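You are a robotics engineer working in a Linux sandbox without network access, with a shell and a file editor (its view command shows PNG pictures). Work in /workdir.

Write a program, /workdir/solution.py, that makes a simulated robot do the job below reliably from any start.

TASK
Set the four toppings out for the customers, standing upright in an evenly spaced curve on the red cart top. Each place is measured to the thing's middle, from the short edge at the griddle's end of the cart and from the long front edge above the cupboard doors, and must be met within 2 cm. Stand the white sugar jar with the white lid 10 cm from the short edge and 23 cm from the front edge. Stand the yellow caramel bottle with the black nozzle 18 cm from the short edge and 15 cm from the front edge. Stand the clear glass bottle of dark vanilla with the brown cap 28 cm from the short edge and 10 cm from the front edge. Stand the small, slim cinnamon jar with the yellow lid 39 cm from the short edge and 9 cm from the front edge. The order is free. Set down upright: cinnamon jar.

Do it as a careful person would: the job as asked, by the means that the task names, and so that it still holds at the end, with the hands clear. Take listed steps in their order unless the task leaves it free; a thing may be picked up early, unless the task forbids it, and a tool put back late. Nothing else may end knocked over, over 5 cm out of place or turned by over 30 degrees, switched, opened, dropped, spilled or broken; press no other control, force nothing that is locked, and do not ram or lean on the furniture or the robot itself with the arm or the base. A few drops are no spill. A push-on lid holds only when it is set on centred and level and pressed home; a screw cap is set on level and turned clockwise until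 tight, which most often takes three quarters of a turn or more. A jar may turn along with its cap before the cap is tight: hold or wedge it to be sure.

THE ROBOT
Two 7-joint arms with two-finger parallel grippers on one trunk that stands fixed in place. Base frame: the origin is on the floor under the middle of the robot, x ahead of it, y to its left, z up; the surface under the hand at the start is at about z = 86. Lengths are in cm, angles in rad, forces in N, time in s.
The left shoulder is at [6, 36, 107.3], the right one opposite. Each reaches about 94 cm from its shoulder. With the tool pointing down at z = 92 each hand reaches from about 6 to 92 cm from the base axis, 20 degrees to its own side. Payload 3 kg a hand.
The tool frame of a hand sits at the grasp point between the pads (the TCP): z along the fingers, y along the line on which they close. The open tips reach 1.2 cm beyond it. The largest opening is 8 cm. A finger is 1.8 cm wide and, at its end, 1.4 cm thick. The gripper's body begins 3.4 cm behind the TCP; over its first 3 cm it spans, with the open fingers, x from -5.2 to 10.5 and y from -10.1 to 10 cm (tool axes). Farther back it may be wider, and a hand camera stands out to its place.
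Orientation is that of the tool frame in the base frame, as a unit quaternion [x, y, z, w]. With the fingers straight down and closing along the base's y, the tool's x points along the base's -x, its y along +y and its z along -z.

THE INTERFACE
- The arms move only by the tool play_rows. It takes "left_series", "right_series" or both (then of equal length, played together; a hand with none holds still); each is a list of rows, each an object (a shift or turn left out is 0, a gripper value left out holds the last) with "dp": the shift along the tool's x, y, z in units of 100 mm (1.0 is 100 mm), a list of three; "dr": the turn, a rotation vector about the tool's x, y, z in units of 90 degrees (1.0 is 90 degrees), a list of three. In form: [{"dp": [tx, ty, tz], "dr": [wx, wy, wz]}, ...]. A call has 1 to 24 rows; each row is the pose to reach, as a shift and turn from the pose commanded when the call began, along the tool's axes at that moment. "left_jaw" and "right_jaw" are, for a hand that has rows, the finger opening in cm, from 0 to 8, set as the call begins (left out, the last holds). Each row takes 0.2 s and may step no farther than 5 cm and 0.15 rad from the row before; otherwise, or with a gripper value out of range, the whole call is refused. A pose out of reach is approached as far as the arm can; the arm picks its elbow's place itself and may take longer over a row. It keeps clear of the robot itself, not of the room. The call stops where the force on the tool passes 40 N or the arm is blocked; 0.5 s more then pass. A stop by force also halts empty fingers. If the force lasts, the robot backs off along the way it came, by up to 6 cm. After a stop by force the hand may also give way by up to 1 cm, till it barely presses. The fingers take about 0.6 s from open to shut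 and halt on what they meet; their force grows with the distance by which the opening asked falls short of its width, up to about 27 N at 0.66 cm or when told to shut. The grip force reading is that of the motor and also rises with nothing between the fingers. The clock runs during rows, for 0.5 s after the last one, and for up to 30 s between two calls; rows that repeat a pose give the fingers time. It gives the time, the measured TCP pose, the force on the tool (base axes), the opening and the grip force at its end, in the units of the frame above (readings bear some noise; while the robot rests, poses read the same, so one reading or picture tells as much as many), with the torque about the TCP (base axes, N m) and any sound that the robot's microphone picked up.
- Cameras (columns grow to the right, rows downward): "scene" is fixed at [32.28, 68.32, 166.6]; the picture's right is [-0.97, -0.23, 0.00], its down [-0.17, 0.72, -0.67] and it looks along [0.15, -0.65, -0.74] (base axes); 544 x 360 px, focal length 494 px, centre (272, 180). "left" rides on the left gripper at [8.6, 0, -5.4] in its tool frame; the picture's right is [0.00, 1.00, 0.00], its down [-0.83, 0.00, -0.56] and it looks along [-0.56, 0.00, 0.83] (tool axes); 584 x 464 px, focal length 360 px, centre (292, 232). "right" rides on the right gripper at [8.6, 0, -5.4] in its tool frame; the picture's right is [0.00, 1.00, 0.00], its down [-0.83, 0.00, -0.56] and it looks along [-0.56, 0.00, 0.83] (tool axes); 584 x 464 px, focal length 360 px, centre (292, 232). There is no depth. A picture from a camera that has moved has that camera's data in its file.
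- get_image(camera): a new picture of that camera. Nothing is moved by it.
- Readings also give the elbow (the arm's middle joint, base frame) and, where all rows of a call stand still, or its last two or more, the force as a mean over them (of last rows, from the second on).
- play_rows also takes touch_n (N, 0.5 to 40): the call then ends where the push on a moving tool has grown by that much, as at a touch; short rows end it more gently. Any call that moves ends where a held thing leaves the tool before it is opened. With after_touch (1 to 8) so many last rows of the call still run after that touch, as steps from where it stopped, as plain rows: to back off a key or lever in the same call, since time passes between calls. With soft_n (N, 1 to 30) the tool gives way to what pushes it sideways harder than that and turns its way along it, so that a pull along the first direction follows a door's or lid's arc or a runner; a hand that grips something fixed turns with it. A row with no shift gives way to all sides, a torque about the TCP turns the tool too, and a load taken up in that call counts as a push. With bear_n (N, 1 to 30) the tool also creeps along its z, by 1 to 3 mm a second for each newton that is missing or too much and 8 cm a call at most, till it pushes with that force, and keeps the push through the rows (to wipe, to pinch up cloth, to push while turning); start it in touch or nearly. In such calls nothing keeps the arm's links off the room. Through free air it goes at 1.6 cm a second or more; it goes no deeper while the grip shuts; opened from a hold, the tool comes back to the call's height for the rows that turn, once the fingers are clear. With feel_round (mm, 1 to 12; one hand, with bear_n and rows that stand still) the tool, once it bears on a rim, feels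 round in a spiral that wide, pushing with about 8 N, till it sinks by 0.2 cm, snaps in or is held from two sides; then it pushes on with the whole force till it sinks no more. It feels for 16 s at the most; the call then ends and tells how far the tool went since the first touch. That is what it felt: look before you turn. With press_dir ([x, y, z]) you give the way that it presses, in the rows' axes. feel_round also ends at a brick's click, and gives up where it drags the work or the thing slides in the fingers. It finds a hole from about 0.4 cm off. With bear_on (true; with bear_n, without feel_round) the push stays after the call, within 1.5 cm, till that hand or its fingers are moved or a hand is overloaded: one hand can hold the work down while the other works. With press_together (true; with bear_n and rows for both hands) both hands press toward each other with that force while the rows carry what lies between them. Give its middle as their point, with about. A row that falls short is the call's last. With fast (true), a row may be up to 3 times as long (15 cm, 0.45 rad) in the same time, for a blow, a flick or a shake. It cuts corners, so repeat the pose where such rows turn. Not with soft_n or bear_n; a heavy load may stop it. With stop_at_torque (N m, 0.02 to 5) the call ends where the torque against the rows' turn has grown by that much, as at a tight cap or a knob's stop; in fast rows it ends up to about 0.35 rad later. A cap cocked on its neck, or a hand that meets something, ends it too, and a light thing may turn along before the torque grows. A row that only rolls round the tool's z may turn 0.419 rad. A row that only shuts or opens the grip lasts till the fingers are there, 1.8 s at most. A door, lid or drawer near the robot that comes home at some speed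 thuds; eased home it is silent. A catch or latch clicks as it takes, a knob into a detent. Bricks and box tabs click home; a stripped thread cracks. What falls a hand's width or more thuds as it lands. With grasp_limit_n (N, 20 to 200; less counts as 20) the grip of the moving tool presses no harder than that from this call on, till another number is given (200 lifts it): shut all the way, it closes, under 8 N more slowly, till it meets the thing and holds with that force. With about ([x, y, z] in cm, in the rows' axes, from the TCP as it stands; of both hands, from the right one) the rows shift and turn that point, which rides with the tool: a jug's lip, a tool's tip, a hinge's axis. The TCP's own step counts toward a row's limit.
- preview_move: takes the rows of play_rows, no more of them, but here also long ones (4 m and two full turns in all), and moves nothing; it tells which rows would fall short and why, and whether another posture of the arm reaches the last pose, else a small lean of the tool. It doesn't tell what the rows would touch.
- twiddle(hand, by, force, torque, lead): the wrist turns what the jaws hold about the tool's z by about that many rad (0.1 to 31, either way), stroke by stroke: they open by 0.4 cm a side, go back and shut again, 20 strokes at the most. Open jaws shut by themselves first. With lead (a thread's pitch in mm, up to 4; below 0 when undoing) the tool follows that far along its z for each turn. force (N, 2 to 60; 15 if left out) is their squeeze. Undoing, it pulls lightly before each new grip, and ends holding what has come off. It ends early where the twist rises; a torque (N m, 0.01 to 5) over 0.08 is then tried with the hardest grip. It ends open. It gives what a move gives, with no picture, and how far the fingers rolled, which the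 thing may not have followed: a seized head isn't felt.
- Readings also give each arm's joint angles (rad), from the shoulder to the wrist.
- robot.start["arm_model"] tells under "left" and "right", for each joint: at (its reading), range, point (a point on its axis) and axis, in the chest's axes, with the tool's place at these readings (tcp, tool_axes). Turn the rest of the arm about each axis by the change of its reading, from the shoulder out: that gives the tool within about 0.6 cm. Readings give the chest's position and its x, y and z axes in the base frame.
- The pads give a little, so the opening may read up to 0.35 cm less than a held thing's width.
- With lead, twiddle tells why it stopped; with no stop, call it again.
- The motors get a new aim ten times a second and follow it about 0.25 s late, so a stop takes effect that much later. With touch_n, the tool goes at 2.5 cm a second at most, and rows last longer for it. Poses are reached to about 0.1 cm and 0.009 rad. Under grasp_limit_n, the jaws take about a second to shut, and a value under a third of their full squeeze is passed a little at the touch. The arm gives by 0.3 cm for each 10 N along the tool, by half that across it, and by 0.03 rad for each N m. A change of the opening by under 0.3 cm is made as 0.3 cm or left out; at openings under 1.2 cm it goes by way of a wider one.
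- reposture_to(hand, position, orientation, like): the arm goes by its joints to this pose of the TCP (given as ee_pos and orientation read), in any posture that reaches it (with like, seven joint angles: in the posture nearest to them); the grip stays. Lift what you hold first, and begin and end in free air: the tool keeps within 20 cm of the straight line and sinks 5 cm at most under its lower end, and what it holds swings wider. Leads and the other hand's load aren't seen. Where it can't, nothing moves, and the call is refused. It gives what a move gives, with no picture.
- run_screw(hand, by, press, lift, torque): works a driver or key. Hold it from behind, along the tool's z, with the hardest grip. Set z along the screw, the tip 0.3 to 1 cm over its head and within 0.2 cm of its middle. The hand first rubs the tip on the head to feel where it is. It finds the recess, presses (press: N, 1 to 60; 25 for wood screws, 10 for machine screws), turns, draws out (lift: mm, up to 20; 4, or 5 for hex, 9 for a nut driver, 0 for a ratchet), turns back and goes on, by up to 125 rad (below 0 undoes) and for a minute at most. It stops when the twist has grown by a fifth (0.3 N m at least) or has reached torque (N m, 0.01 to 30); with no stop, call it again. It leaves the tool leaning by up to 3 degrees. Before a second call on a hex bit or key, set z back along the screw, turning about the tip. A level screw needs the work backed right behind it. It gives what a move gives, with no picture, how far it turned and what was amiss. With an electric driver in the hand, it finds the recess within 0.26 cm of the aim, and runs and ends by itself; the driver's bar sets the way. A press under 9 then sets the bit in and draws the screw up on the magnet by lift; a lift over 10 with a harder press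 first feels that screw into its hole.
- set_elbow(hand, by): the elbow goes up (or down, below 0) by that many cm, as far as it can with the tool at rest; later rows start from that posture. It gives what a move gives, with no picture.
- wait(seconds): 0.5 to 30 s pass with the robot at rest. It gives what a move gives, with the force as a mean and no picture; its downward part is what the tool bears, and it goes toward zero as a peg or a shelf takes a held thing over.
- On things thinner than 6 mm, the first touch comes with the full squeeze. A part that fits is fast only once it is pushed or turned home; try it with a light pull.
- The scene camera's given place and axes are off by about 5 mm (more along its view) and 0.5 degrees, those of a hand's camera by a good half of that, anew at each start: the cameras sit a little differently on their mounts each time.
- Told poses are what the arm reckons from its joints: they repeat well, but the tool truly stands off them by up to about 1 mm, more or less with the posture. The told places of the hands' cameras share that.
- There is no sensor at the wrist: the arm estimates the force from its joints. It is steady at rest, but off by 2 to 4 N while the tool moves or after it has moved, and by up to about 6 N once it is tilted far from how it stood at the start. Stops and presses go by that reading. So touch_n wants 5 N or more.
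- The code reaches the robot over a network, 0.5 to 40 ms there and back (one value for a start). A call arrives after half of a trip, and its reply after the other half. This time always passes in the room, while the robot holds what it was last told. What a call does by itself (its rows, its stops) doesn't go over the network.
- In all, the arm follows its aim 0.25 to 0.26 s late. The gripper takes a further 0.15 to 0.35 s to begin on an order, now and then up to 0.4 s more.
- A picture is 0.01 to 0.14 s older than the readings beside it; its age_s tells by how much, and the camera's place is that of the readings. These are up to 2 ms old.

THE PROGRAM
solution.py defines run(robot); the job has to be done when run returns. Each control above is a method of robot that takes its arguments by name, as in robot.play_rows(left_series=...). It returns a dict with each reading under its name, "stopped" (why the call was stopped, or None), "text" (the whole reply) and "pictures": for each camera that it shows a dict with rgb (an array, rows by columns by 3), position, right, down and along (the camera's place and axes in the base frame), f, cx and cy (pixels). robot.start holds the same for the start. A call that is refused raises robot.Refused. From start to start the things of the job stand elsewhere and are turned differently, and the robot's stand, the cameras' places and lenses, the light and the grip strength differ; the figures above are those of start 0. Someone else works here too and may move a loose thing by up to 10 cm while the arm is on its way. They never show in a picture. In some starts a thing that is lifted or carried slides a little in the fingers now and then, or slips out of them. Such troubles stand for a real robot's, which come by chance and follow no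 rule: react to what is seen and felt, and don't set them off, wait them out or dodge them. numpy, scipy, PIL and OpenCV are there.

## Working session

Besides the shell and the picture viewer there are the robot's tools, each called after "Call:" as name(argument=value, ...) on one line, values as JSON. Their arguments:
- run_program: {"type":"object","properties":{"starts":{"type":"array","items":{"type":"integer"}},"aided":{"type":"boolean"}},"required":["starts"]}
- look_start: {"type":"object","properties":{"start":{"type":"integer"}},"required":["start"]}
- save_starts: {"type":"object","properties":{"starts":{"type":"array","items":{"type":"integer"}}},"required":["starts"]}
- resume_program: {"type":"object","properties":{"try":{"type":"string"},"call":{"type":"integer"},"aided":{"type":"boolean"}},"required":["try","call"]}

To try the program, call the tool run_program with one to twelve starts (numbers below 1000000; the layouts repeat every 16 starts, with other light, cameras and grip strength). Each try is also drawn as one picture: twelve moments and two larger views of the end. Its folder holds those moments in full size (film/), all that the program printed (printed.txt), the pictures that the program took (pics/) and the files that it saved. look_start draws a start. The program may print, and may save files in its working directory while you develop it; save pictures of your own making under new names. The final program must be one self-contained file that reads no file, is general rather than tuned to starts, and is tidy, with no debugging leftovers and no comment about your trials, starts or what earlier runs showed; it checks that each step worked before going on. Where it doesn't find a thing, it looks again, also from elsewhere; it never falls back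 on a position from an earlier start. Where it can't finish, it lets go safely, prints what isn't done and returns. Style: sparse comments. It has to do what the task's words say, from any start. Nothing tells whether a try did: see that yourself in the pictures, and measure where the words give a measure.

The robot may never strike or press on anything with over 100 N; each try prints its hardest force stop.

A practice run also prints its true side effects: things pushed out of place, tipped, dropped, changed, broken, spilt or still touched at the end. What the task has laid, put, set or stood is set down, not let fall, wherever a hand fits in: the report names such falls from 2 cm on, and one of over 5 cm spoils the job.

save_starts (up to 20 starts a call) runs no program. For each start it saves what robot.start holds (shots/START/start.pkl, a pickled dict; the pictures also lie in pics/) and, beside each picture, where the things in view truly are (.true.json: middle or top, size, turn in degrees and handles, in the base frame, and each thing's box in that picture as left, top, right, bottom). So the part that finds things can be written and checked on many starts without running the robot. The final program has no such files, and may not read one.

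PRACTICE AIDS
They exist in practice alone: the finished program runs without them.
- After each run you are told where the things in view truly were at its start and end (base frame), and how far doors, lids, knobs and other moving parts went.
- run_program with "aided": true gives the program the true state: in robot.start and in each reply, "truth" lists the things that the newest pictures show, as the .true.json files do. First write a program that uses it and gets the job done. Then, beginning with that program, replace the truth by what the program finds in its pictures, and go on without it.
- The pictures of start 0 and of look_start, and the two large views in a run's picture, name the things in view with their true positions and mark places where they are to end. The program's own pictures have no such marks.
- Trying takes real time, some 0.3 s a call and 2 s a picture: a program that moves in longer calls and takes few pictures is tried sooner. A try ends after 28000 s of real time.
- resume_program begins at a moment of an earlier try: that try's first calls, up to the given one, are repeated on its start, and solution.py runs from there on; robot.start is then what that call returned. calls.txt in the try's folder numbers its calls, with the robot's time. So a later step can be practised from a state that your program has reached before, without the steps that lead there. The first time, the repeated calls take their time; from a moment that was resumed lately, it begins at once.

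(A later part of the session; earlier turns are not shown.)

View /workdir/dev/m_scene_2.png

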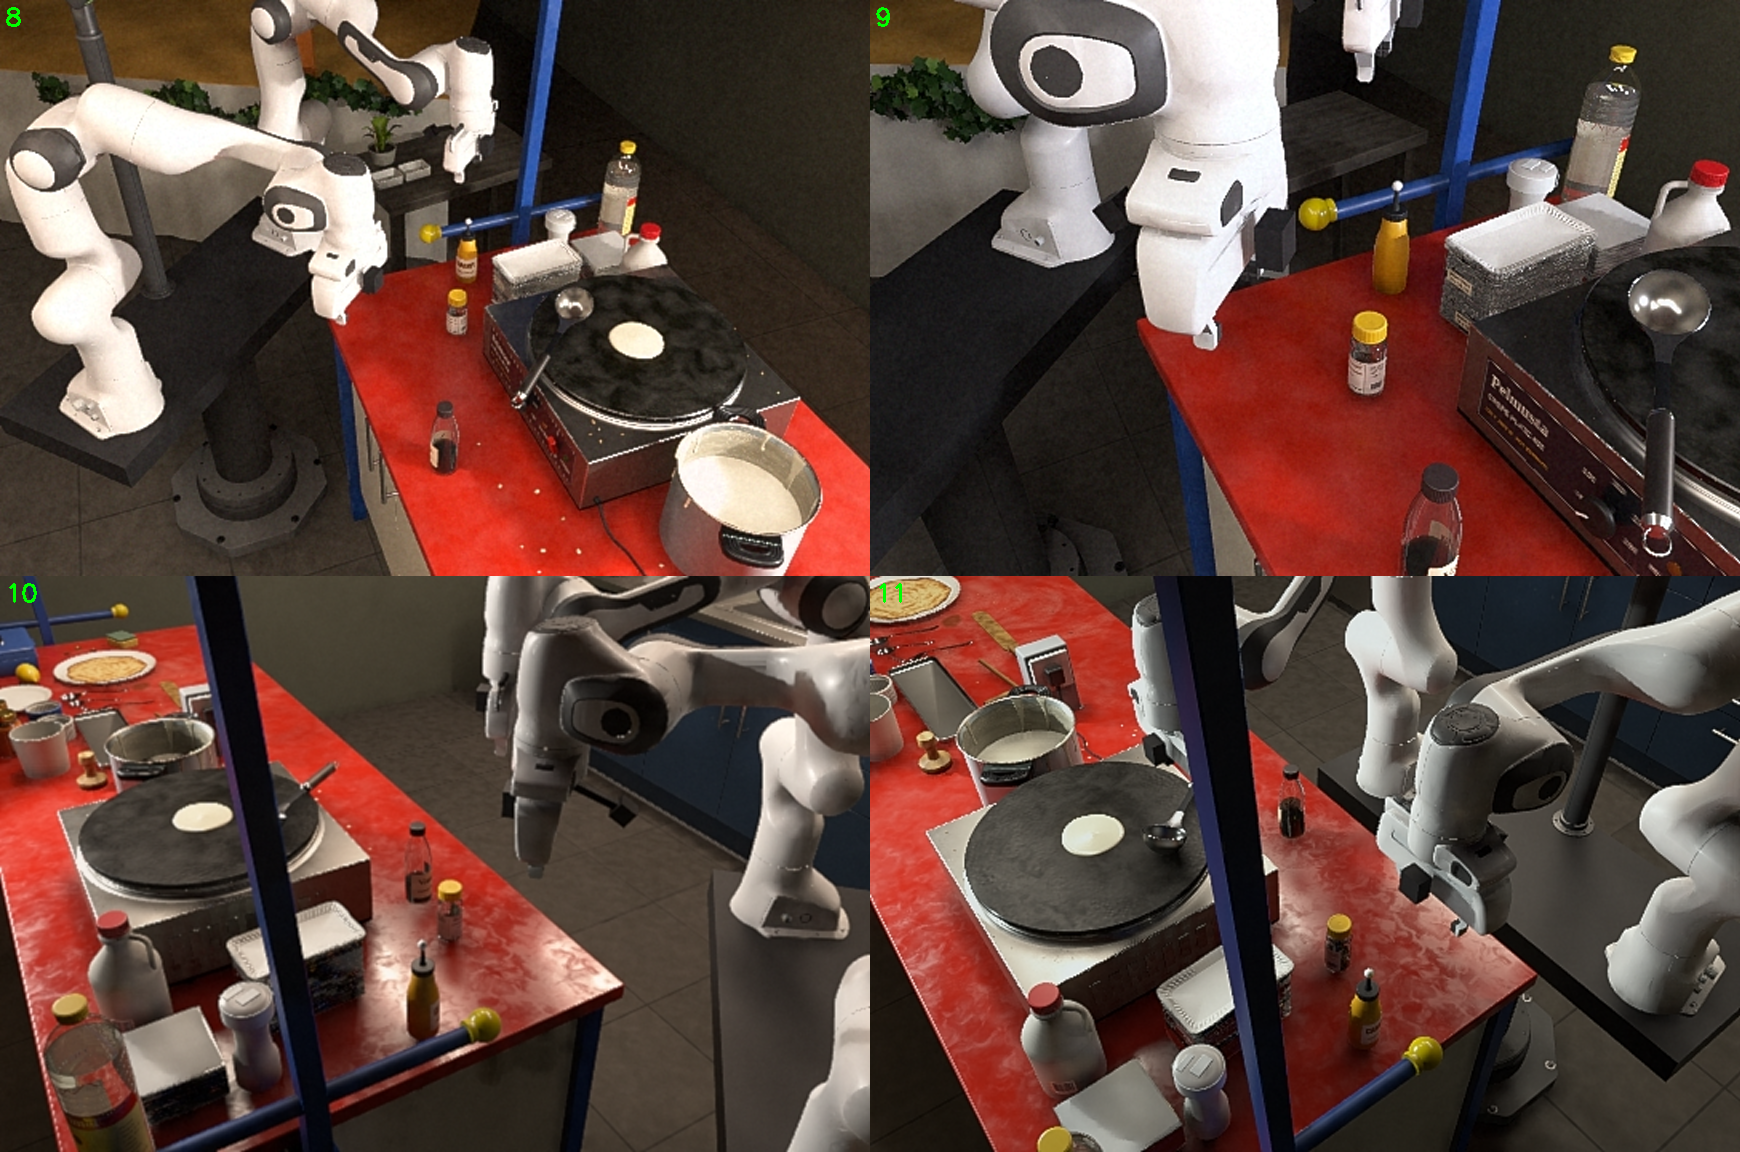

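View /workdir/dev/m_scene_3.png

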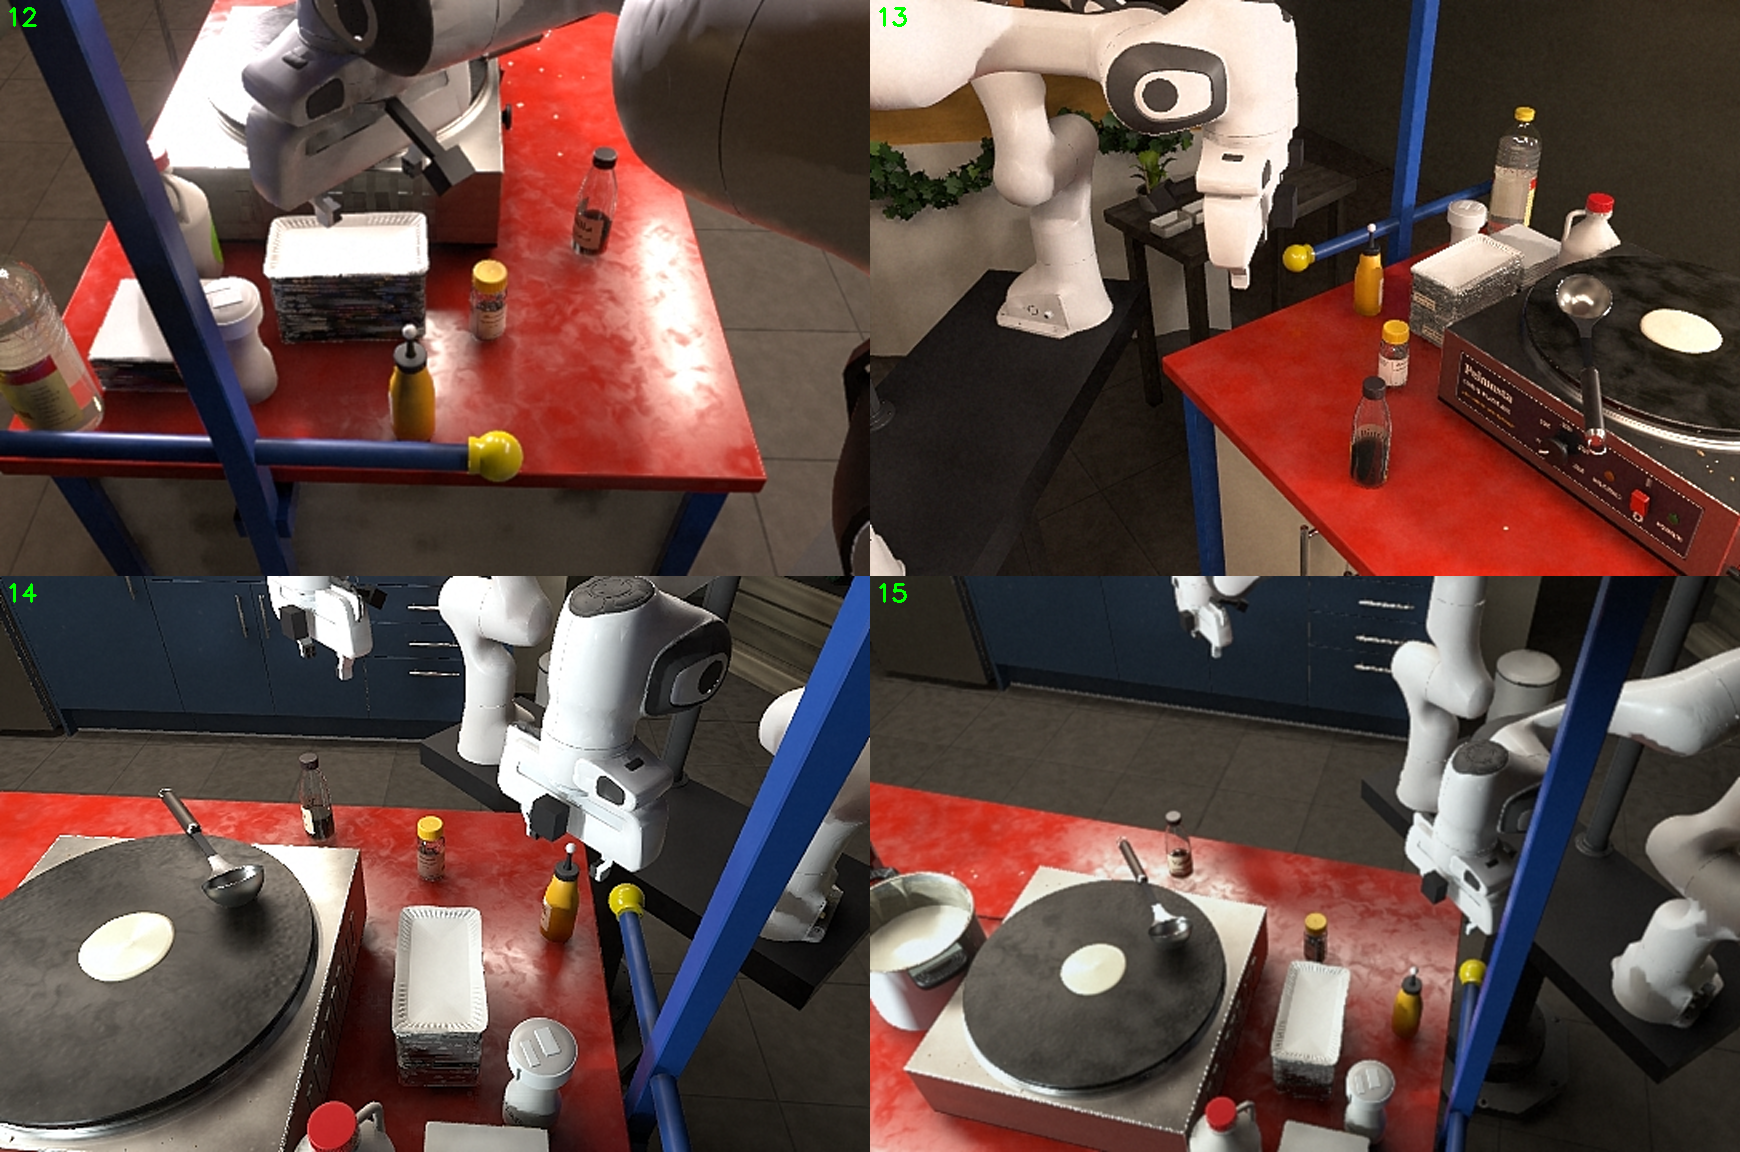

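View /workdir/runs/002_start1/pics/000_scene.png

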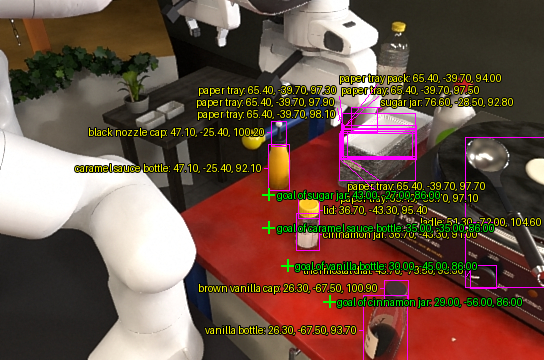

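```bash
cd /workdir; cat > dev/common.py <<'E'
import json,pickle,numpy as np,cv2
def start(s): return pickle.load(open(f'/workdir/shots/{s}/start.pkl','rb'))
def truth(s):
    T={}
    for c in ['scene','left','right']:
        for t in json.load(open(f'/workdir/shots/{s}/pics/000_{c}.true.json'))['things']:
            T.setdefault(t['name'],t)
    return T
def cart(s):
    t=truth(s%16)['paper tray']; a=np.radians(t['yaw']+86)
    V=np.array([np.cos(a),np.sin(a)]);U=np.array([np.sin(a),-np.cos(a)])
    return np.array(t['centre'][:2])-22.7*U-45.4*V,U,V
def tocart(s,p):
    o,U,V=cart(s);d=np.array(p)[...,:2]-o
    return np.stack([d@U,d@V],-1)
def tobase(s,p):
    o,U,V=cart(s);p=np.array(p,float)
    return np.concatenate([o+p[...,:1]*U+p[...,1:2]*V,p[...,2:]],-1)
def proj(c,P):
    d=np.array(P,float)-np.array(c['position']);z=d@np.array(c['along'])
    return np.stack([c['cx']+c['f']*(d@np.array(c['right']))/z,c['cy']+c['f']*(d@np.array(c['down']))/z],-1),z
def ray(c,p):
    return np.array(c['along'])+(p[0]-c['cx'])/c['f']*np.array(c['right'])+(p[1]-c['cy'])/c['f']*np.array(c['down'])
E
cd dev; python3 - <<'E'
from common import *
import scipy; print(cv2.__version__,np.__version__,scipy.__version__)
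np.set_printoptions(precision=1,suppress=True)
for s in range(16):
    T=truth(s);o,U,V=cart(s);d=start(s)
    print(s,'corner',o,round(np.degrees(np.arctan2(V[1],V[0]))),*[f"{n[:3]}{tocart(s,T[n]['centre'])}" for n in ['sugar jar','caramel sauce bottle','vanilla bottle','cinnamon jar']],'Ls',tocart(s,[6,36]),'Rs',tocart(s,[6,-36]),'Lh',tocart(s,d['left_ee_pos']))
# triangulate
def tri(obs):
    A=np.zeros((3,3));b=np.zeros(3)
    for s,cam,p in obs:
        c=start(s)['pictures'][cam];o,U,V=cart(s)
        r=ray(c,p);r=np.array([r[:2]@U,r[:2]@V,r[2]]);r/=np.linalg.norm(r)
        C=np.r_[tocart(s,c['position']),c['position'][2]]
        M=np.eye(3)-np.outer(r,r);A+=M;b+=M@C
    return np.linalg.solve(A,b)
def m(s,x,y): return (s,'scene',((x-870*(s%2))/1.6,(y-576*((s%4)//2))/1.6))
print('ball',tri([m(0,366,476),m(1,1272,223),m(2,420,1076),m(3,1312,951),m(4,380,513),m(5,1300,228),m(7,1186,851),m(9,1314,214),m(10,484,1024),m(12,499,456),m(14,626,899),(0,'left',(385,55))]))
print('cross',tri([m(0,130,425),m(2,130,1040),m(3,1172,970),m(4,92,527),m(5,1410,200),m(9,1455,180),m(10,312,1100),m(12,235,448),m(13,1405,225)]))
print('jugcap',tri([m(0,127,140),m(1,1612,132),m(3,1085,824),m(5,1593,186),m(7,1371,711),m(9,1710,167),m(10,113,921),m(14,332,1123)]))
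print('oilcap',tri([m(1,1508,39),m(3,1028,870),m(5,1534,97),m(7,1276,653),m(9,1623,50),m(10,70,1004),m(13,1525,111)]))
print('ladle end',tri([m(2,582,751),m(5,1520,410),m(7,1517,903),m(9,1657,542),m(10,335,764),m(13,1597,445),m(14,165,792)]))
print('griddle corner',tri([m(1,1478,298),m(5,1415,294),m(9,1466,345),m(10,370,858),m(12,501,174),m(13,1443,326),m(14,360,849)]))
E
```

```text
4.12.0 2.3.5 1.16.1
0 corner [20. 28.] 0 sug[11.5 56.6] car[ 6.8 26.6] van[37.8 14.6] cin[28.  22.6] Ls [ -8. -14.] Rs [ 64. -14.] Lh [ 3.1 33.7]
1 corner [ 20. -17.] 0 sug[11.5 56.6] car[ 8.4 27.1] van[50.5  6.3] cin[26.3 16.7] Ls [-53. -14.] Rs [ 19. -14.] Lh [-16.4  28.5]
2 corner [22.6  5.6] 45 sug[11.5 56.6] car[ 7.1 32.7] van[54.2  7.3] cin[19.7 29.2] Ls [-33.2   9.7] Rs [ 17.7 -41.2] Lh [ 2.3 42.3]
3 corner [33.2  9.2] 45 sug[11.5 56.6] car[ 6.2 34.7] van[38.6 10.5] cin[26.1 29.3] Ls [-38.2  -0.3] Rs [ 12.7 -51.3] Lh [-3.5 34.7]
4 corner [25. 23.] 0 sug[11.5 56.6] car[ 6.6 29.5] van[33.1  3.4] cin[26.2 19.5] Ls [-13. -19.] Rs [ 59. -19.] Lh [-3.8 32.6]
5 corner [33.2  9.1] 45 sug[11.5 56.6] car[ 9.7 33.8] van[54.7  6.9] cin[24.8 18.2] Ls [-38.3  -0.3] Rs [ 12.7 -51.2] Lh [-1.6 32.5]
6 corner [36.7 12.7] 45 sug[11.5 56.6] car[ 9.5 32.5] van[32.8 22.4] cin[22.8 25.5] Ls [-38.2  -5.3] Rs [ 12.7 -56.2] Lh [-4.9 18.2]
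7 corner [29.6  5.6] 45 sug[11.5 56.6] car[ 7.1 30.3] van[61.8 12.8] cin[26.2 20.1] Ls [-38.2   4.7] Rs [ 12.7 -46.2] Lh [ 5.6 34.9]
8 corner [29.7  5.6] 45 sug[11.5 56.5] car[ 8.6 34.3] van[59.8  9. ] cin[25.7 25. ] Ls [-38.3   4.7] Rs [ 12.7 -46.2] Lh [ 3.4 36.1]
9 corner [36.7  5.6] 45 sug[11.5 56.6] car[ 9.9 34.3] van[51.5 11. ] cin[26.4 20.4] Ls [-43.2  -0.3] Rs [  7.7 -51.2] Lh [ 3.7 33.8]
10 corner [33.2  9.2] 45 sug[11.5 56.6] car[ 7.8 32.5] van[37.4 16.8] cin[25.2 17.5] Ls [-38.2  -0.3] Rs [ 12.7 -51.3] Lh [ 0.3 19.2]
11 corner [30. 28.] 0 sug[11.5 56.6] car[ 8.7 30.4] van[52.4 11.9] cin[22.1 24.7] Ls [ -8. -24.] Rs [ 64. -24.] Lh [ 5.6 23.2]
12 corner [22.6  5.6] 45 sug[11.5 56.6] car[ 6.  37.2] van[36.1 14.7] cin[20.6 28.9] Ls [-33.2   9.7] Rs [ 17.7 -41.2] Lh [ 8.6 40. ]
13 corner [33.2  9.1] 45 sug[11.5 56.6] car[ 9.8 35.3] van[40.4  9.3] cin[27.4 25.1] Ls [-38.3  -0.3] Rs [ 12.7 -51.2] Lh [-2.4 23.6]
14 corner [22.6  5.6] 45 sug[11.5 56.6] car[ 6.8 28.2] van[46.3  8.2] cin[26.2 16.9] Ls [-33.2   9.7] Rs [ 17.7 -41.2] Lh [ 8.7 36. ]
15 corner [26.1  2.1] 45 sug[11.5 56.6] car[ 8.1 37. ] van[58.1 10.6] cin[26.4 25.6] Ls [-38.2   9.7] Rs [ 12.7 -41.2] Lh [ 4.4 31.6]
ball [-1.8 28.5 93.7]
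cross [-1.7 54.7 92.9]
jugcap [ 29.7  68.8 105.8]
oilcap [  6.3  76.5 112.8]
ladle end [ 64.4  20.3 103.2]
griddle corner [35.4 26.9 99.6]
```

```bash
cd /workdir/dev; cat > kin0.py <<'E'
from common import *
def spheres(m,side):
    P=np.array(m['point'])+[0,0,107.3];A=np.array(m['axis']);tcp=np.array(m['tcp'])+[0,0,107.3];X,Y,Z=np.array(m['tool_axes'])
    out=A[5]*side; fore=-A[4]*side; W=P[4];E=P[3]
    S=[(W,5.5),(W+out*4,5.2),(W+out*8.2,5),(W-fore*22,6),(W-fore*28,6),(W-fore*18+out*5,4.2),(W-fore*13+out*8,3.3),(W-fore*9+out*9,3.3),(W-fore*5+out*9.3,3.6),
       (E+A[3]*5.5,5.8),(E-A[3]*5.5,5.8),(E,6)]
    S+=[(tcp-Z*d,4.6) for d in (13,17,21,24.5)]
    S+=[(tcp-Z*6.7+Y*y,3.3) for y in (-7,-3.5,0,3.5,7)]
    S+=[(tcp+X*9.3-Z*6.5,2.2)]
    return S
ims=[]
for s in (3,5,7,14):
    d=start(s);c=d['pictures']['scene'];im=cv2.resize(c['rgb'][:,:,::-1],None,fx=1.6,fy=1.6)
    for h,side in (('left',1),('right',-1)):
        for p,r in spheres(d['arm_model'][h],side):
            q,z=proj(c,p);cv2.circle(im,tuple(int(v*1.6) for v in q),int(1.6*r*c['f']/z),(0,255,0),1)
    def line(a,b):
        q,z=proj(c,tobase(s,np.linspace(a,b,60)))
        for v in q[z>0]: cv2.circle(im,tuple(int(x*1.6) for x in v),1,(255,255,0),-1)
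    line([0,0,86],[100,0,86]);line([0,0,86],[0,80,86]);line([-1.8,54.7,86],[-1.8,54.7,180])
    ims.append(im)
cv2.imwrite('o.png',np.vstack([np.hstack(ims[:2]),np.hstack(ims[2:])]))
print([t for n,t in truth(4).items() if 'griddle' in n or 'thermo' in n])
E
python3 kin0.py
```

```text
[{'name': 'crepe griddle', 'centre': [73.6, -33.5, 94.2], 'size': [43.1, 42.9, 16.4], 'yaw': -90.0, 'tilt': 0, 'foot_top_z': [86.0, 102.4], 'box': [33, 91, 243, 226]}, {'name': 'thermostat dial', 'centre': [50.7, -33.5, 93.3], 'handles': [[50.4, -33.5, 93.3]], 'moves': 'turns', 'axis': [1.0, 0.0, 0.0], 'pivot': [52.0, -33.5, 93.3], 'now': 0.0, 'shut_open': [0.0, 240.0], 'box': [242, 141, 250, 157]}, {'name': 'griddle power switch', 'centre': [51.4, -45.0, 93.4], 'moves': 'turns', 'axis': [0.0, 1.0, 0.0], 'pivot': [51.7, -45.0, 93.5], 'now': -14.0, 'shut_open': [-14.0, 14.0], 'box': [241, 124, 246, 137]}]
```

View /workdir/dev/o.png

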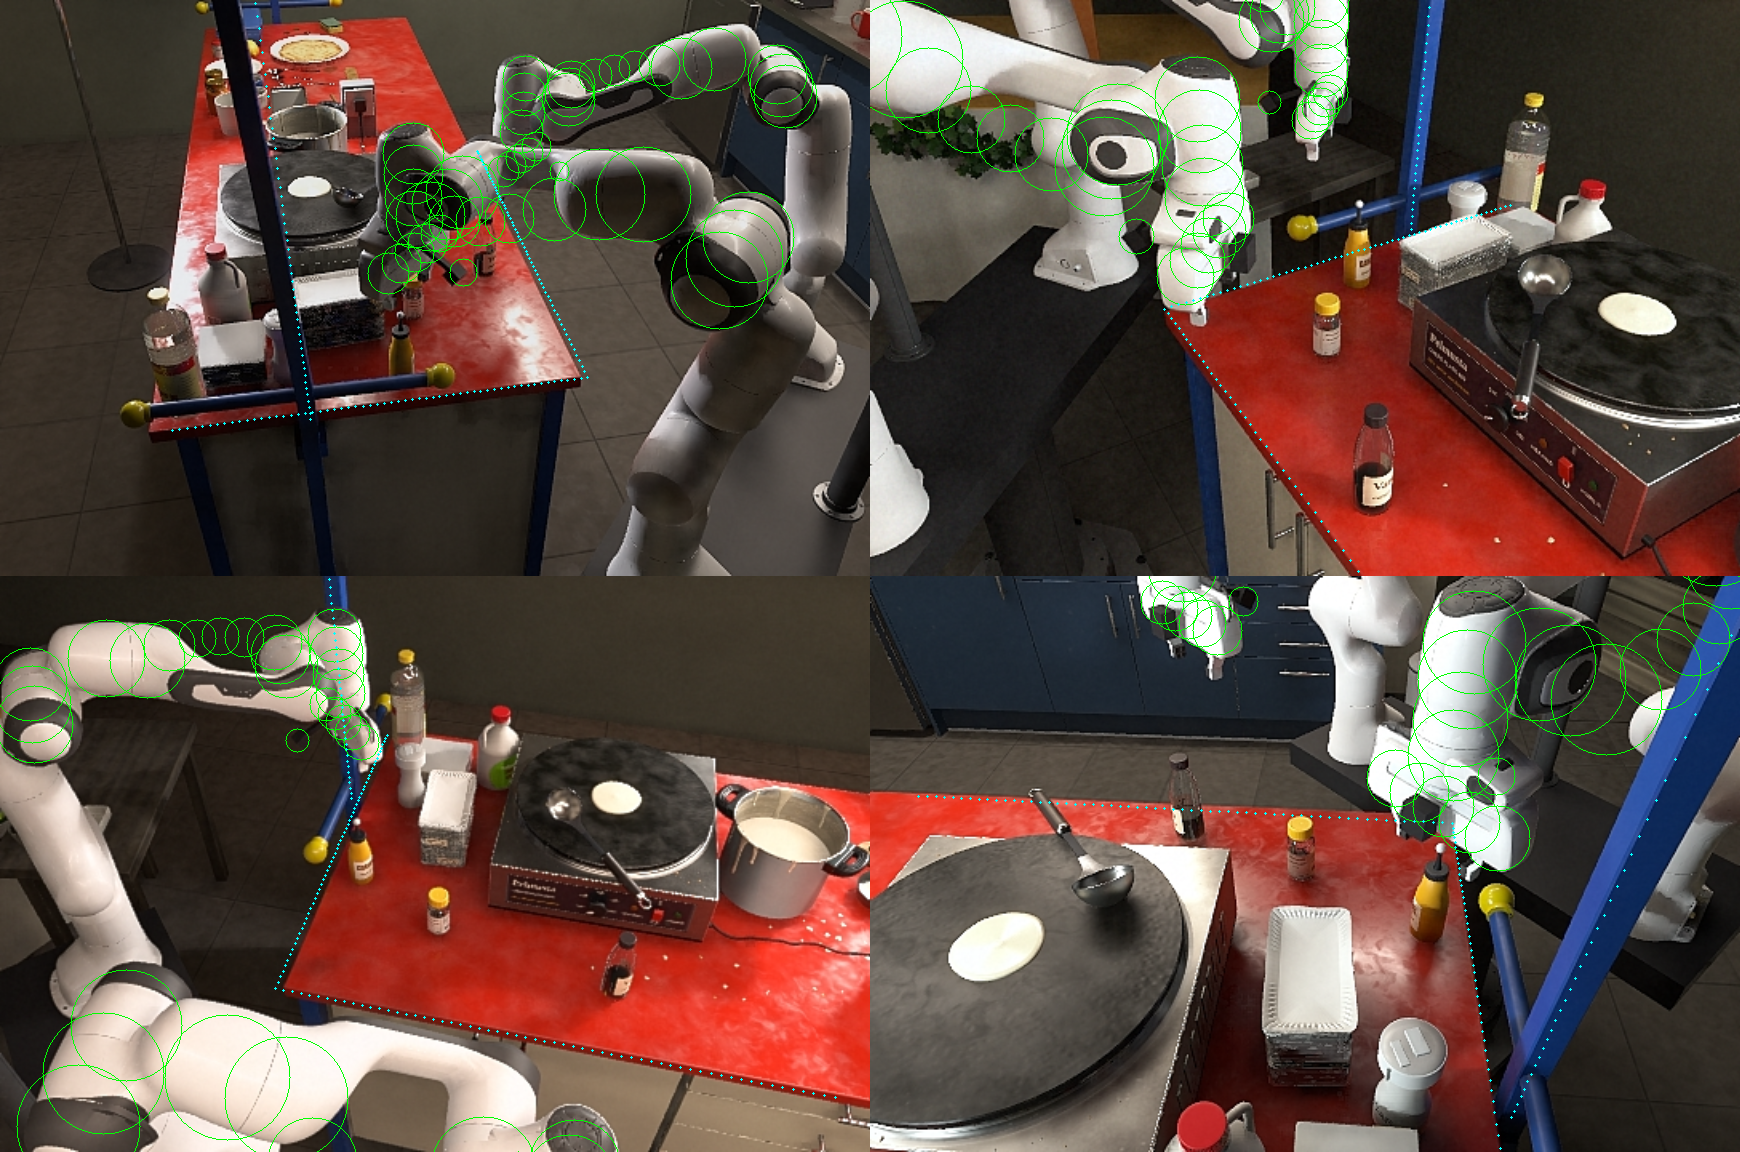

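```bash
cd /workdir
cat > solution.py <<'E'
import numpy as np, pickle
from scipy.spatial.transform import Rotation as Rot
DOWN=Rot.from_quat([0,1,0,0])
def tool(yaw,tilt): return Rot.from_euler('z',yaw)*Rot.from_euler('y',-tilt)*DOWN
class Arm:
    def __init__(s,robot,n):
        s.r=robot;s.n=n;s.p=np.array(robot.start[n+'_ee_pos']);s.R=Rot.from_quat(robot.start[n+'_orientation'])
    def go(s,p,R,step=4.5,**kw):
        p=np.array(p,float);rv=(s.R.inv()*R).as_rotvec()
        n=max(1,int(np.ceil(max(np.linalg.norm(p-s.p)/step,np.linalg.norm(rv)/0.14))))
        W=[(s.p+(p-s.p)*k/n,s.R*Rot.from_rotvec(rv*k/n)) for k in range(1,n+1)]
        while W:
            c,W=W[:24],W[24:]
            rows=[{'dp':(s.R.inv().apply(a-s.p)/10).tolist(),'dr':((s.R.inv()*b).as_rotvec()/(np.pi/2)).tolist()} for a,b in c]
            r=s.r.play_rows(**{s.n+'_series':rows},**kw);s.p,s.R=c[-1]
            print(s.n,'t',r['t'],'err',np.round(np.array(r[s.n+'_ee_pos'])-s.p,2),np.round((Rot.from_quat(r[s.n+'_orientation'])*s.R.inv()).as_rotvec(),3),r[s.n+'_joint angles'],r[s.n+'_elbow'],r[s.n+'_contact_force'],r['stopped'],list(r.get('pictures',{})))
        return r
def run(robot):
    L=Arm(robot,'left');R=Arm(robot,'right')
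    T={t['name']:t for t in robot.start['truth']}
    t=T['paper tray'];a=np.radians(t['yaw']+86)
    V=np.array([np.cos(a),np.sin(a),0]);U=np.array([np.sin(a),-np.cos(a),0]);Z=np.array([0,0,1.])
    o=np.array(t['centre'])*[1,1,0]-22.7*U-45.4*V
    r=L.go([38,22,135],tool(0,-0.26));print(r['text'])
    R.go([38,-22,135],tool(0,-0.26))
    for c in('left','right','scene'): r=robot.get_image(camera=c)
    print(r['text'],list(r))
    R.go([30,-45,135],tool(0,0))
    for n,z in (('cinnamon jar',96.3),('vanilla bottle',101.7),('caramel sauce bottle',102.9),('sugar jar',101)):
        p=np.array(T[n]['centre'])*[1,1,0]
        L.go(p+Z*(z+14)-V*3,tool(a,-0.3 if n!='sugar jar' else 0.2));robot.get_image(camera='left')
        L.go(p+Z*(max(z,99)+4)-V*2,tool(a,0 if n!='sugar jar' else 0.35));robot.get_image(camera='left')
        L.go(p+Z*(z+14)-V*3,L.R)
    L.go(o+U*16+V*22+Z*115,tool(a,0.7))
    L.go(o+U*16+V*22+Z*106,tool(a,0.7));robot.get_image(camera='left');robot.get_image(camera='scene')
    L.go([50,10,125],tool(0,0))
    R.go([50,-20,122],tool(np.pi/2,1.0));robot.get_image(camera='right')
    L.go([50,10,125],tool(np.pi/2,0));robot.get_image(camera='right')
E
```

```text
(no output)
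```

Call:
run_program(starts=[0,6], aided=true)

```text
start 0: the program ran to its end; ended at 37 s after 35 calls; force stops 0; side effects: none; picture: runs/003_start0/film.png
truly, at the start (base frame, cm): vanilla bottle middle [34.6, -9.8, 93.7], turned -85.0 degrees; cart front strip top [32.0, -86.0, 86.0], turned -90.0 degrees; caramel sauce bottle middle [46.6, 21.2, 92.1], turned -165.0 degrees; sugar jar middle [76.6, 16.5, 92.8], turned 21.0 degrees; cinnamon jar middle [42.6, 0.0, 91.0], turned -166.0 degrees; black nozzle cap middle [46.6, 21.2, 100.2], turned -165.0 degrees; ladle middle [51.3, -27.0, 104.6], turned -140.0 degrees; brown vanilla cap middle [34.6, -9.8, 100.9], turned -85.0 degrees; lid middle [42.6, 0.0, 95.4], turned -166.0 degrees; paper tray middle [65.4, 5.3, 98.1], turned -86.0 degrees; paper tray middle [65.4, 5.3, 97.9], turned -86.0 degrees; paper tray middle [65.4, 5.3, 97.7], turned -86.0 degrees; paper tray middle [65.4, 5.3, 97.5], turned -86.0 degrees; paper tray middle [65.4, 5.3, 97.3], turned -86.0 degrees; paper tray middle [65.4, 5.3, 97.1], turned -86.0 degrees; white sugar lid middle [76.6, 16.5, 99.4], turned 21.0 degrees
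truly, at the end (base frame, cm): vanilla bottle middle [34.6, -9.8, 93.7], turned -85.0 degrees; cart front strip top [32.0, -86.0, 86.0], turned -90.0 degrees; caramel sauce bottle middle [46.6, 21.2, 92.1], turned -165.0 degrees; sugar jar middle [76.6, 16.5, 92.8], turned 21.0 degrees; cinnamon jar middle [42.6, 0.0, 91.0], turned -166.0 degrees; ladle middle [51.3, -27.0, 104.6], turned -140.0 degrees; brown vanilla cap middle [34.6, -9.8, 100.9], turned -85.0 degrees; black nozzle cap middle [46.6, 21.2, 100.2], turned -165.0 degrees; thermostat dial middle [45.7, -28.5, 93.3], turned to 0.0 degrees (shut 0.0, open 240.0); paper tray middle [65.4, 5.3, 98.1], turned -86.0 degrees; paper tray middle [65.4, 5.3, 97.9], turned -86.0 degrees; lid middle [42.6, 0.0, 95.4], turned -166.0 degrees; paper tray middle [65.4, 5.3, 97.7], turned -86.0 degrees; paper tray middle [65.4, 5.3, 97.5], turned -86.0 degrees; paper tray middle [65.4, 5.3, 97.3], turned -86.0 degrees; paper tray middle [65.4, 5.3, 97.1], turned -86.0 degrees
truly, parts that move: thermostat dial turns from 0 (shut) to 240 (open) degrees: 0 at the start, 0 to 0 on the way, 0 at the end; griddle power switch turns from -14 (shut) to 14 (open) degrees: -14 at the start, -14 to -14 on the way, -14 at the end
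5, 0.6] None []
left t 8.9 err [ 0.03  0.04 -0.05] [0.004 0.006 0.002] [0.307, -0.105, 0.49, 2.288, 0.061, 0.953, 0.759] [8.6, 31.08, 139.5] [0.3, 1.2, 1.9] None []
left t 9.9 err [-0.03  0.04 -0.07] [ 0.    -0.002 -0.002] [0.318, -0.216, 0.473, 2.203, 0.108, 1.133, 0.735] [5.2, 32.29, 139.7] [-0.4, 1.6, 0.6] None []
left t 11.2 err [-0.13  0.05  0.  ] [ 0.002 -0.005  0.002] [0.403, -0.023, 0.564, 1.852, 0.253, 1.484, 0.923] [10.1, 29.52, 139.01] [0.6, 2.6, 0.6] None []
left t 12.5 err [-0.06 -0.01 -0.02] [-0.    -0.002 -0.   ] [0.431, -0.047, 0.609, 2.154, 0.03, 1.026, 1.023] [8.81, 29.49, 139.19] [0.4, 0.6, 0.8] None []
left t 13.7 err [-0.06  0.01 -0.01] [-0.    -0.004 -0.   ] [0.435, -0.145, 0.593, 1.984, 0.082, 1.276, 0.998] [6.1, 30.91, 139.6] [1.5, 1.2, 0.1] None []
left t 15.8 err [-0.04  0.01 -0.03] [-0.002  0.001 -0.002] [0.206, -0.305, 0.103, 2.107, 0.12, 1.627, 0.286] [4.21, 35.49, 139.9] [-0.5, 1.1, 1.0] None []
left t 17.2 err [-0.05  0.   -0.02] [-0.002  0.002 -0.002] [0.206, -0.41, 0.15, 2.499, 0.07, 1.052, 0.307] [0.71, 35.78, 139.49] [-0.4, 1.5, 1.7] None []
left t 18.3 err [-0.02  0.02 -0.03] [-0.002 -0.002 -0.002] [0.206, -0.499, 0.138, 2.313, 0.07, 1.321, 0.309] [-2.0, 36.49, 139.02] [0.7, 0.7, 0.3] None []
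left t 21.0 err [-0.05  0.    0.04] [ 0.     0.002 -0.004] [0.178, 0.351, 0.143, 1.447, -0.117, 1.162, 0.34] [23.99, 31.61, 134.21] [0.7, 0.6, 0.9] None []
left t 22.9 err [-0.01  0.04  0.  ] [ 0.002  0.002 -0.002] [0.192, 0.365, 0.11, 1.737, -0.209, 0.717, 0.422] [24.4, 31.51, 133.91] [-1.8, 1.2, 1.7] None []
left t 24.1 err [-0.02  0.06 -0.08] [ 0.     0.002 -0.002] [0.19, 0.264, 0.126, 1.623, -0.169, 0.93, 0.382] [21.7, 31.89, 135.7] [-1.4, 0.2, 0.3] None []
left t 26.9 err [-0.02 -0.05 -0.03] [-0.    -0.004 -0.   ] [0.309, -0.705, 0.347, 2.702, -0.339, 0.56, 0.881] [-8.79, 37.78, 136.4] [-0.6, 2.0, 0.1] None []
left t 27.9 err [-0.07 -0.01  0.02] [ 0.001 -0.005  0.003] [0.141, -0.602, 0.508, 2.834, -0.456, 0.298, 1.059] [-6.39, 33.7, 137.4] [-1.3, 0.8, 1.8] None []
left t 29.7 err [-0.02  0.   -0.05] [-0.004 -0.     0.002] [0.386, -0.152, 0.133, 1.782, 0.023, 1.508, 0.518] [8.71, 33.69, 139.8] [0.1, 1.9, 0.8] None []
right t 33.5 err [-0.04 -0.1   0.  ] [-0.001  0.001 -0.002] [1.311, -0.862, -0.997, 2.344, 0.272, 0.935, -1.326] [7.3, -58.21, 131.29] [-0.2, -0.3, -3.0] None []
left t 37.2 err [-0.01 -0.03 -0.03] [ 0.006 -0.003 -0.006] [0.281, -0.152, 0.232, 1.778, 0.031, 1.513, 2.073] [8.51, 33.28, 139.8] [0.4, 1.7, 0.0] None []

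start 6: the program ran to its end; ended at 35 s after 35 calls; force stops 2, the hardest at 40 N; side effects: none; picture: runs/003_start6/film.png
truly, at the start (base frame, cm): vanilla bottle middle [75.8, 5.4, 93.7], turned -153.0 degrees; caramel sauce bottle middle [66.5, 29.0, 92.1], turned -129.0 degrees; sugar jar middle [84.9, 44.6, 92.8], turned 66.0 degrees; cinnamon jar middle [70.9, 14.7, 91.0], turned -176.0 degrees; brown vanilla cap middle [75.8, 5.4, 100.9], turned -153.0 degrees; black nozzle cap middle [66.5, 29.0, 100.2], turned -129.0 degrees; lid middle [70.9, 14.7, 95.4], turned -176.0 degrees; ladle middle [97.7, -4.0, 104.6], turned -95.0 degrees; thermostat dial middle [94.9, -9.0, 93.3], turned to 0.0 degrees (shut 0.0, open 240.0); paper tray middle [84.9, 28.8, 98.1], turned -41.0 degrees; paper tray middle [84.9, 28.8, 97.9], turned -41.0 degrees; paper tray middle [84.9, 28.8, 97.7], turned -41.0 degrees; paper tray middle [84.9, 28.8, 97.5], turned -41.0 degrees; paper tray middle [84.9, 28.8, 97.3], turned -41.0 degrees; paper tray middle [84.9, 28.8, 97.1], turned -41.0 degrees; paper tray pack middle [84.9, 28.8, 94.0], turned -41.0 degrees
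truly, at the end (base frame, cm): vanilla bottle middle [75.8, 5.4, 93.7], turned -153.0 degrees; caramel sauce bottle middle [66.5, 29.0, 92.1], turned -129.0 degrees; sugar jar middle [84.9, 44.6, 92.8], turned 66.0 degrees; cinnamon jar middle [70.9, 14.7, 91.0], turned -176.0 degrees; brown vanilla cap middle [75.8, 5.4, 100.9], turned -153.0 degrees; black nozzle cap middle [66.5, 29.0, 100.2], turned -129.0 degrees; lid middle [70.9, 14.7, 95.4], turned -176.0 degrees
truly, parts that move: thermostat dial turns from 0 (shut) to 240 (open) degrees: 0 at the start, 0 to 0 on the way, 0 at the end
eft t 12.0 err [-1.14  2.13 -1.24] [ 0.047 -0.051 -0.002] [0.305, 0.892, 0.185, 0.52, 0.073, 1.82, 1.225] [33.81, 25.6, 120.91] [0.7, 1.5, 2.1] None []
left t 13.5 err [-0.64  2.65 -1.17] [ 0.045 -0.046  0.001] [0.363, 0.635, 0.087, 1.22, -0.117, 1.265, 1.255] [29.5, 26.3, 127.77] [-1.6, -0.1, 0.2] None []
left t 14.6 err [-1.16  2.19 -1.28] [ 0.044 -0.049  0.001] [0.394, 0.627, 0.089, 0.984, -0.113, 1.51, 1.258] [29.01, 25.61, 128.13] [-0.1, 1.4, -0.3] None []
left t 16.5 err [-1.29  2.13 -0.6 ] [ 0.045 -0.049  0.001] [0.051, 0.14, 0.01, 1.634, 0.175, 1.522, 0.826] [18.51, 35.3, 137.4] [0.1, 0.3, 0.5] None []
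left t 17.6 err [-0.74  2.5  -0.41] [ 0.046 -0.044 -0.001] [0.099, 0.101, 0.016, 1.967, -0.061, 1.035, 0.93] [17.3, 34.69, 137.9] [-1.0, 0.8, 2.3] None []
left t 18.7 err [-1.26  2.1  -0.56] [ 0.047 -0.05  -0.001] [0.112, 0.012, 0.028, 1.824, -0.056, 1.264, 0.941] [14.59, 34.81, 138.8] [0.3, 0.9, -0.4] None []
left t 20.6 err [-2.37  1.18  1.1 ] [ 0.031 -0.03   0.005] [-0.017, 0.545, -0.072, 1.122, -0.127, 1.295, 0.74] [29.39, 37.0, 130.08] [-1.9, -0.2, -1.8] stopped in row 6 (left hand): the force on the tool passed its limit at 40 N (the readings are from after the stop); the commanded pose is now the measured one []
left t 21.7 err [-2.54  0.47  6.9 ] [-0.026  0.024  0.007] [0.009, 0.513, -0.091, 1.3, -0.183, 1.098, 0.792] [28.71, 36.49, 130.8] [-0.9, -2.0, 2.1] stopped in row 3 (left hand): the force on the tool passed its limit at 40 N (the readings are from after the stop); the commanded pose is now the measured one []
left t 22.8 err [-2.33  0.8   6.88] [-0.03   0.024  0.006] [0.01, 0.539, -0.089, 1.002, -0.161, 1.367, 0.744] [29.31, 36.49, 130.17] [0.7, 1.2, -0.8] None []
left t 24.9 err [-2.11  0.71  8.16] [-0.029  0.023  0.008] [0.393, -0.068, 0.099, 1.859, -0.672, 1.22, 1.487] [11.31, 32.9, 139.41] [0.1, 1.9, 1.0] None []
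left t 25.9 err [-2.35  0.39  8.19] [-0.029  0.025  0.011] [0.382, -0.033, 0.101, 2.03, -0.737, 1.058, 1.625] [12.31, 32.6, 139.2] [-1.1, 0.4, 1.2] None []
left t 28.2 err [-1.8   0.92  8.74] [-0.026  0.022  0.004] [0.485, -0.133, 0.031, 1.529, 0.038, 1.751, 0.529] [9.42, 33.9, 139.7] [-0.1, 1.5, 1.7] None []
right t 31.5 err [-0.01  0.05  0.12] [ 0.003 -0.002 -0.001] [1.285, -0.826, -0.979, 2.339, 0.323, 0.942, -1.367] [6.9, -57.21, 132.1] [-2.4, -3.8, -0.1] None []
left t 34.5 err [-1.83  0.92  8.77] [-0.025  0.025  0.011] [0.211, -0.136, 0.276, 1.527, 0.075, 1.756, 2.077] [9.0, 33.11, 139.72] [-0.4, -0.7, 0.9] None []
```

```bash
cd /workdir/runs/003_start6; ls . pics; head -c 3000 printed.txt | cut -c1-250; head -12 calls.txt | cut -c1-300; cd /workdir; cat > dev/sheet.py <<'E'
import sys,cv2,numpy as np
# usage: sheet.py cols scale files...
cols=int(sys.argv[1]);sc=float(sys.argv[2]);ims=[]
for f in sys.argv[3:]:
    im=cv2.imread(f);c=np.zeros((464,584,3),np.uint8);im=im[:464,:584];c[:im.shape[0],:im.shape[1]]=im
    c=cv2.resize(c,None,fx=sc,fy=sc,interpolation=cv2.INTER_AREA if sc<1 else cv2.INTER_CUBIC)
    cv2.putText(c,'/'.join(f.split('/')[-3::2])[:-4],(3,14),0,0.45,(0,255,0),1);ims.append(c)
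while len(ims)%cols: ims.append(0*ims[0])
cv2.imwrite('/workdir/dev/o.png',np.vstack([np.hstack(ims[i:i+cols]) for i in range(0,len(ims),cols)]))
E
python3 dev/sheet.py 4 0.85 $(ls runs/003_start0/pics/*.png | grep -v /000_)
```

```text
.:
calls.txt
film
film.png
pics
printed.txt
solution.py

pics:
000_left.json
000_left.png
000_right.json
000_right.png
000_scene.json
000_scene.png
003_left.json
003_left.png
004_right.json
004_right.png
005_scene.json
005_scene.png
008_left.json
008_left.png
011_left.json
011_left.png
014_left.json
014_left.png
016_left.json
016_left.png
020_left.json
020_left.png
022_left.json
022_left.png
026_left.json
026_left.png
028_left.json
028_left.png
033_left.json
033_left.png
034_scene.json
034_scene.png
038_right.json
038_right.png
040_right.json
040_right.png
left t 1.7 err [-0.01  0.   -0.01] [-0.001 -0.005 -0.004] [0.122, -0.386, 0.162, 1.7, 0.143, 2.065, 0.314] [1.59, 35.19, 139.6] [0.9, 1.2, 0.3] None []
t: 1.7
left_ee_pos: [37.99, 22.0, 134.99]
left_orientation: [0.002, 0.992, 0.0, -0.127]
left_contact_force: [0.9, 1.2, 0.3]
left_wrist_torque: [-0.06, 0.1, 0.0]
left_finger_gap: 8.0
left_finger_force: 0.1
left_joint angles: [0.122, -0.386, 0.162, 1.7, 0.143, 2.065, 0.314]
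left_elbow: [1.59, 35.19, 139.6]
right_ee_pos: [64.9, -8.22, 115.06]
right_orientation: [0.0, 1.0, 0.0, 0.0]
right_contact_force: [0.4, 0.4, -0.4]
right_wrist_torque: [-0.06, 0.11, 0.05]
right_finger_gap: 8.0
right_finger_force: 0.1
right_joint angles: [0.358, 0.297, 0.098, 1.471, -0.03, 1.377, 0.457]
right_elbow: [21.71, -29.3, 135.11]
left joints allow a turn about the tool's z of: [4.189, -1.92]
chest position: [-0.02, 0.02, 107.31]
chest axes: [[1.0, 0.0, 0.0], [0.0, 1.0, -0.0001], [0.0, 0.0001, 1.0]]
right t 4.0 err [0.01 0.04 0.  ] [ 0.006 -0.005 -0.001] [0.291, -0.38, 0.04, 1.703, 0.113, 2.056, 0.368] [2.01, -36.9, 139.72] [3.0, 0.8, 1.0] None []
taken ['stopped', 'text', 'taken', 'truth', 'pictures']
right t 5.8 err [ 0.05 -0.02 -0.05] [ 0.006 -0.004  0.004] [0.213, -0.85, -0.258, 2.025, -0.202, 1.939, -0.037] [-11.59, -42.0, 134.21] [2.0, 1.4, 0.9] None []
left t 8.3 err [-0.06  0.02  0.  ] [0.003 0.005 0.001] [0.138, 0.485, 0.192, 1.309, 0.178, 1.501, 1.077] [27.51, 31.41, 131.5] [0.9, -0.7, 0.1] None []
left t 9.6 err [0.05 0.02 0.  ] [-0.002 -0.001  0.003] [0.236, 0.422, 0.127, 1.595, -0.056, 1.126, 1.164] [25.62, 30.19, 132.81] [-0.7, -0.3, 0.8] None []
left t 10.5 err [ 0.02  0.   -0.03] [-0.003 -0.003  0.003] [0.248, 0.367, 0.133, 1.492, -0.049, 1.283, 1.175] [24.1, 30.3, 133.92] [-0.5, 0.4, 0.2] None []
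left t 12.0 err [-1.14  2.13 -1.24] [ 0.047 -0.051 -0.002] [0.305, 0.892, 0.185, 0.52, 0.073, 1.82, 1.225] [33.81, 25.6, 120.91] [0.7, 1.5, 2.1] None []
left t 13.5 err [-0.64  2.65 -1.17] [ 0.045 -0.046  0.001] [0.363, 0.635, 0.087, 1.22, -0.117, 1.265, 1.255] [29.5, 26.3, 127.77] [-1.6, -0.1, 0.2] None []
left t 14.6 err [-1.16  2.19 -1.28] [ 0.044 -0.049  0.001] [0.394, 0.627, 0.089, 0.984, -0.113, 1.51, 1.258] [29.01, 25.61, 128.13] [-0.1, 1.4, -0.3] None []
left t 16.5 err [-1.29  2.13 -0.6 ] [ 0.045 -0.049  0.001] [0.051, 0.14, 0.01, 1.634, 0.175, 1.522, 0.826] [18.51, 35.3, 137.4] [0.1, 0.3, 0.5] None []
left t 17.6 err [-0.74  2.5  -0.41] [ 0.046 -0.044 -0.001] [0.099, 0.101, 0.016, 1.967, -0.061, 1.035, 0.93] [17.3, 34.69, 137.9] [-1.0, 0.8, 2.3] None []
left t 18.7 err [-1.26  2.1  -0.56] [ 0.047 -0.05  -0.001] [0.112, 0.012, 0.028, 1.824, -0.056, 1.264, 0.941] [14.59, 34.81, 138.8] [0.3, 0.9, -0.4] None []
left t 20.6 err [-2.37  1.18  1.1 ] [ 0.031 -0.03   0.005] [-0.017, 0.545, -0.072, 1.122, -0.127, 1.295, 0.74] [29.39, 37.0, 130.08] [-1.9, -0.2, -1.8] stopped in row 6 (left hand): the force on the tool passed its limit at 40 N (the readings are fro
1 1.7 s play_rows
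2 4.0 s play_rows
3 4.1 s get_image
4 4.1 s get_image
5 4.1 s get_image
6 5.8 s play_rows
7 8.3 s play_rows
8 8.3 s get_image
9 9.6 s play_rows
10 9.6 s get_image
11 10.5 s play_rows
12 12.0 s play_rows
```

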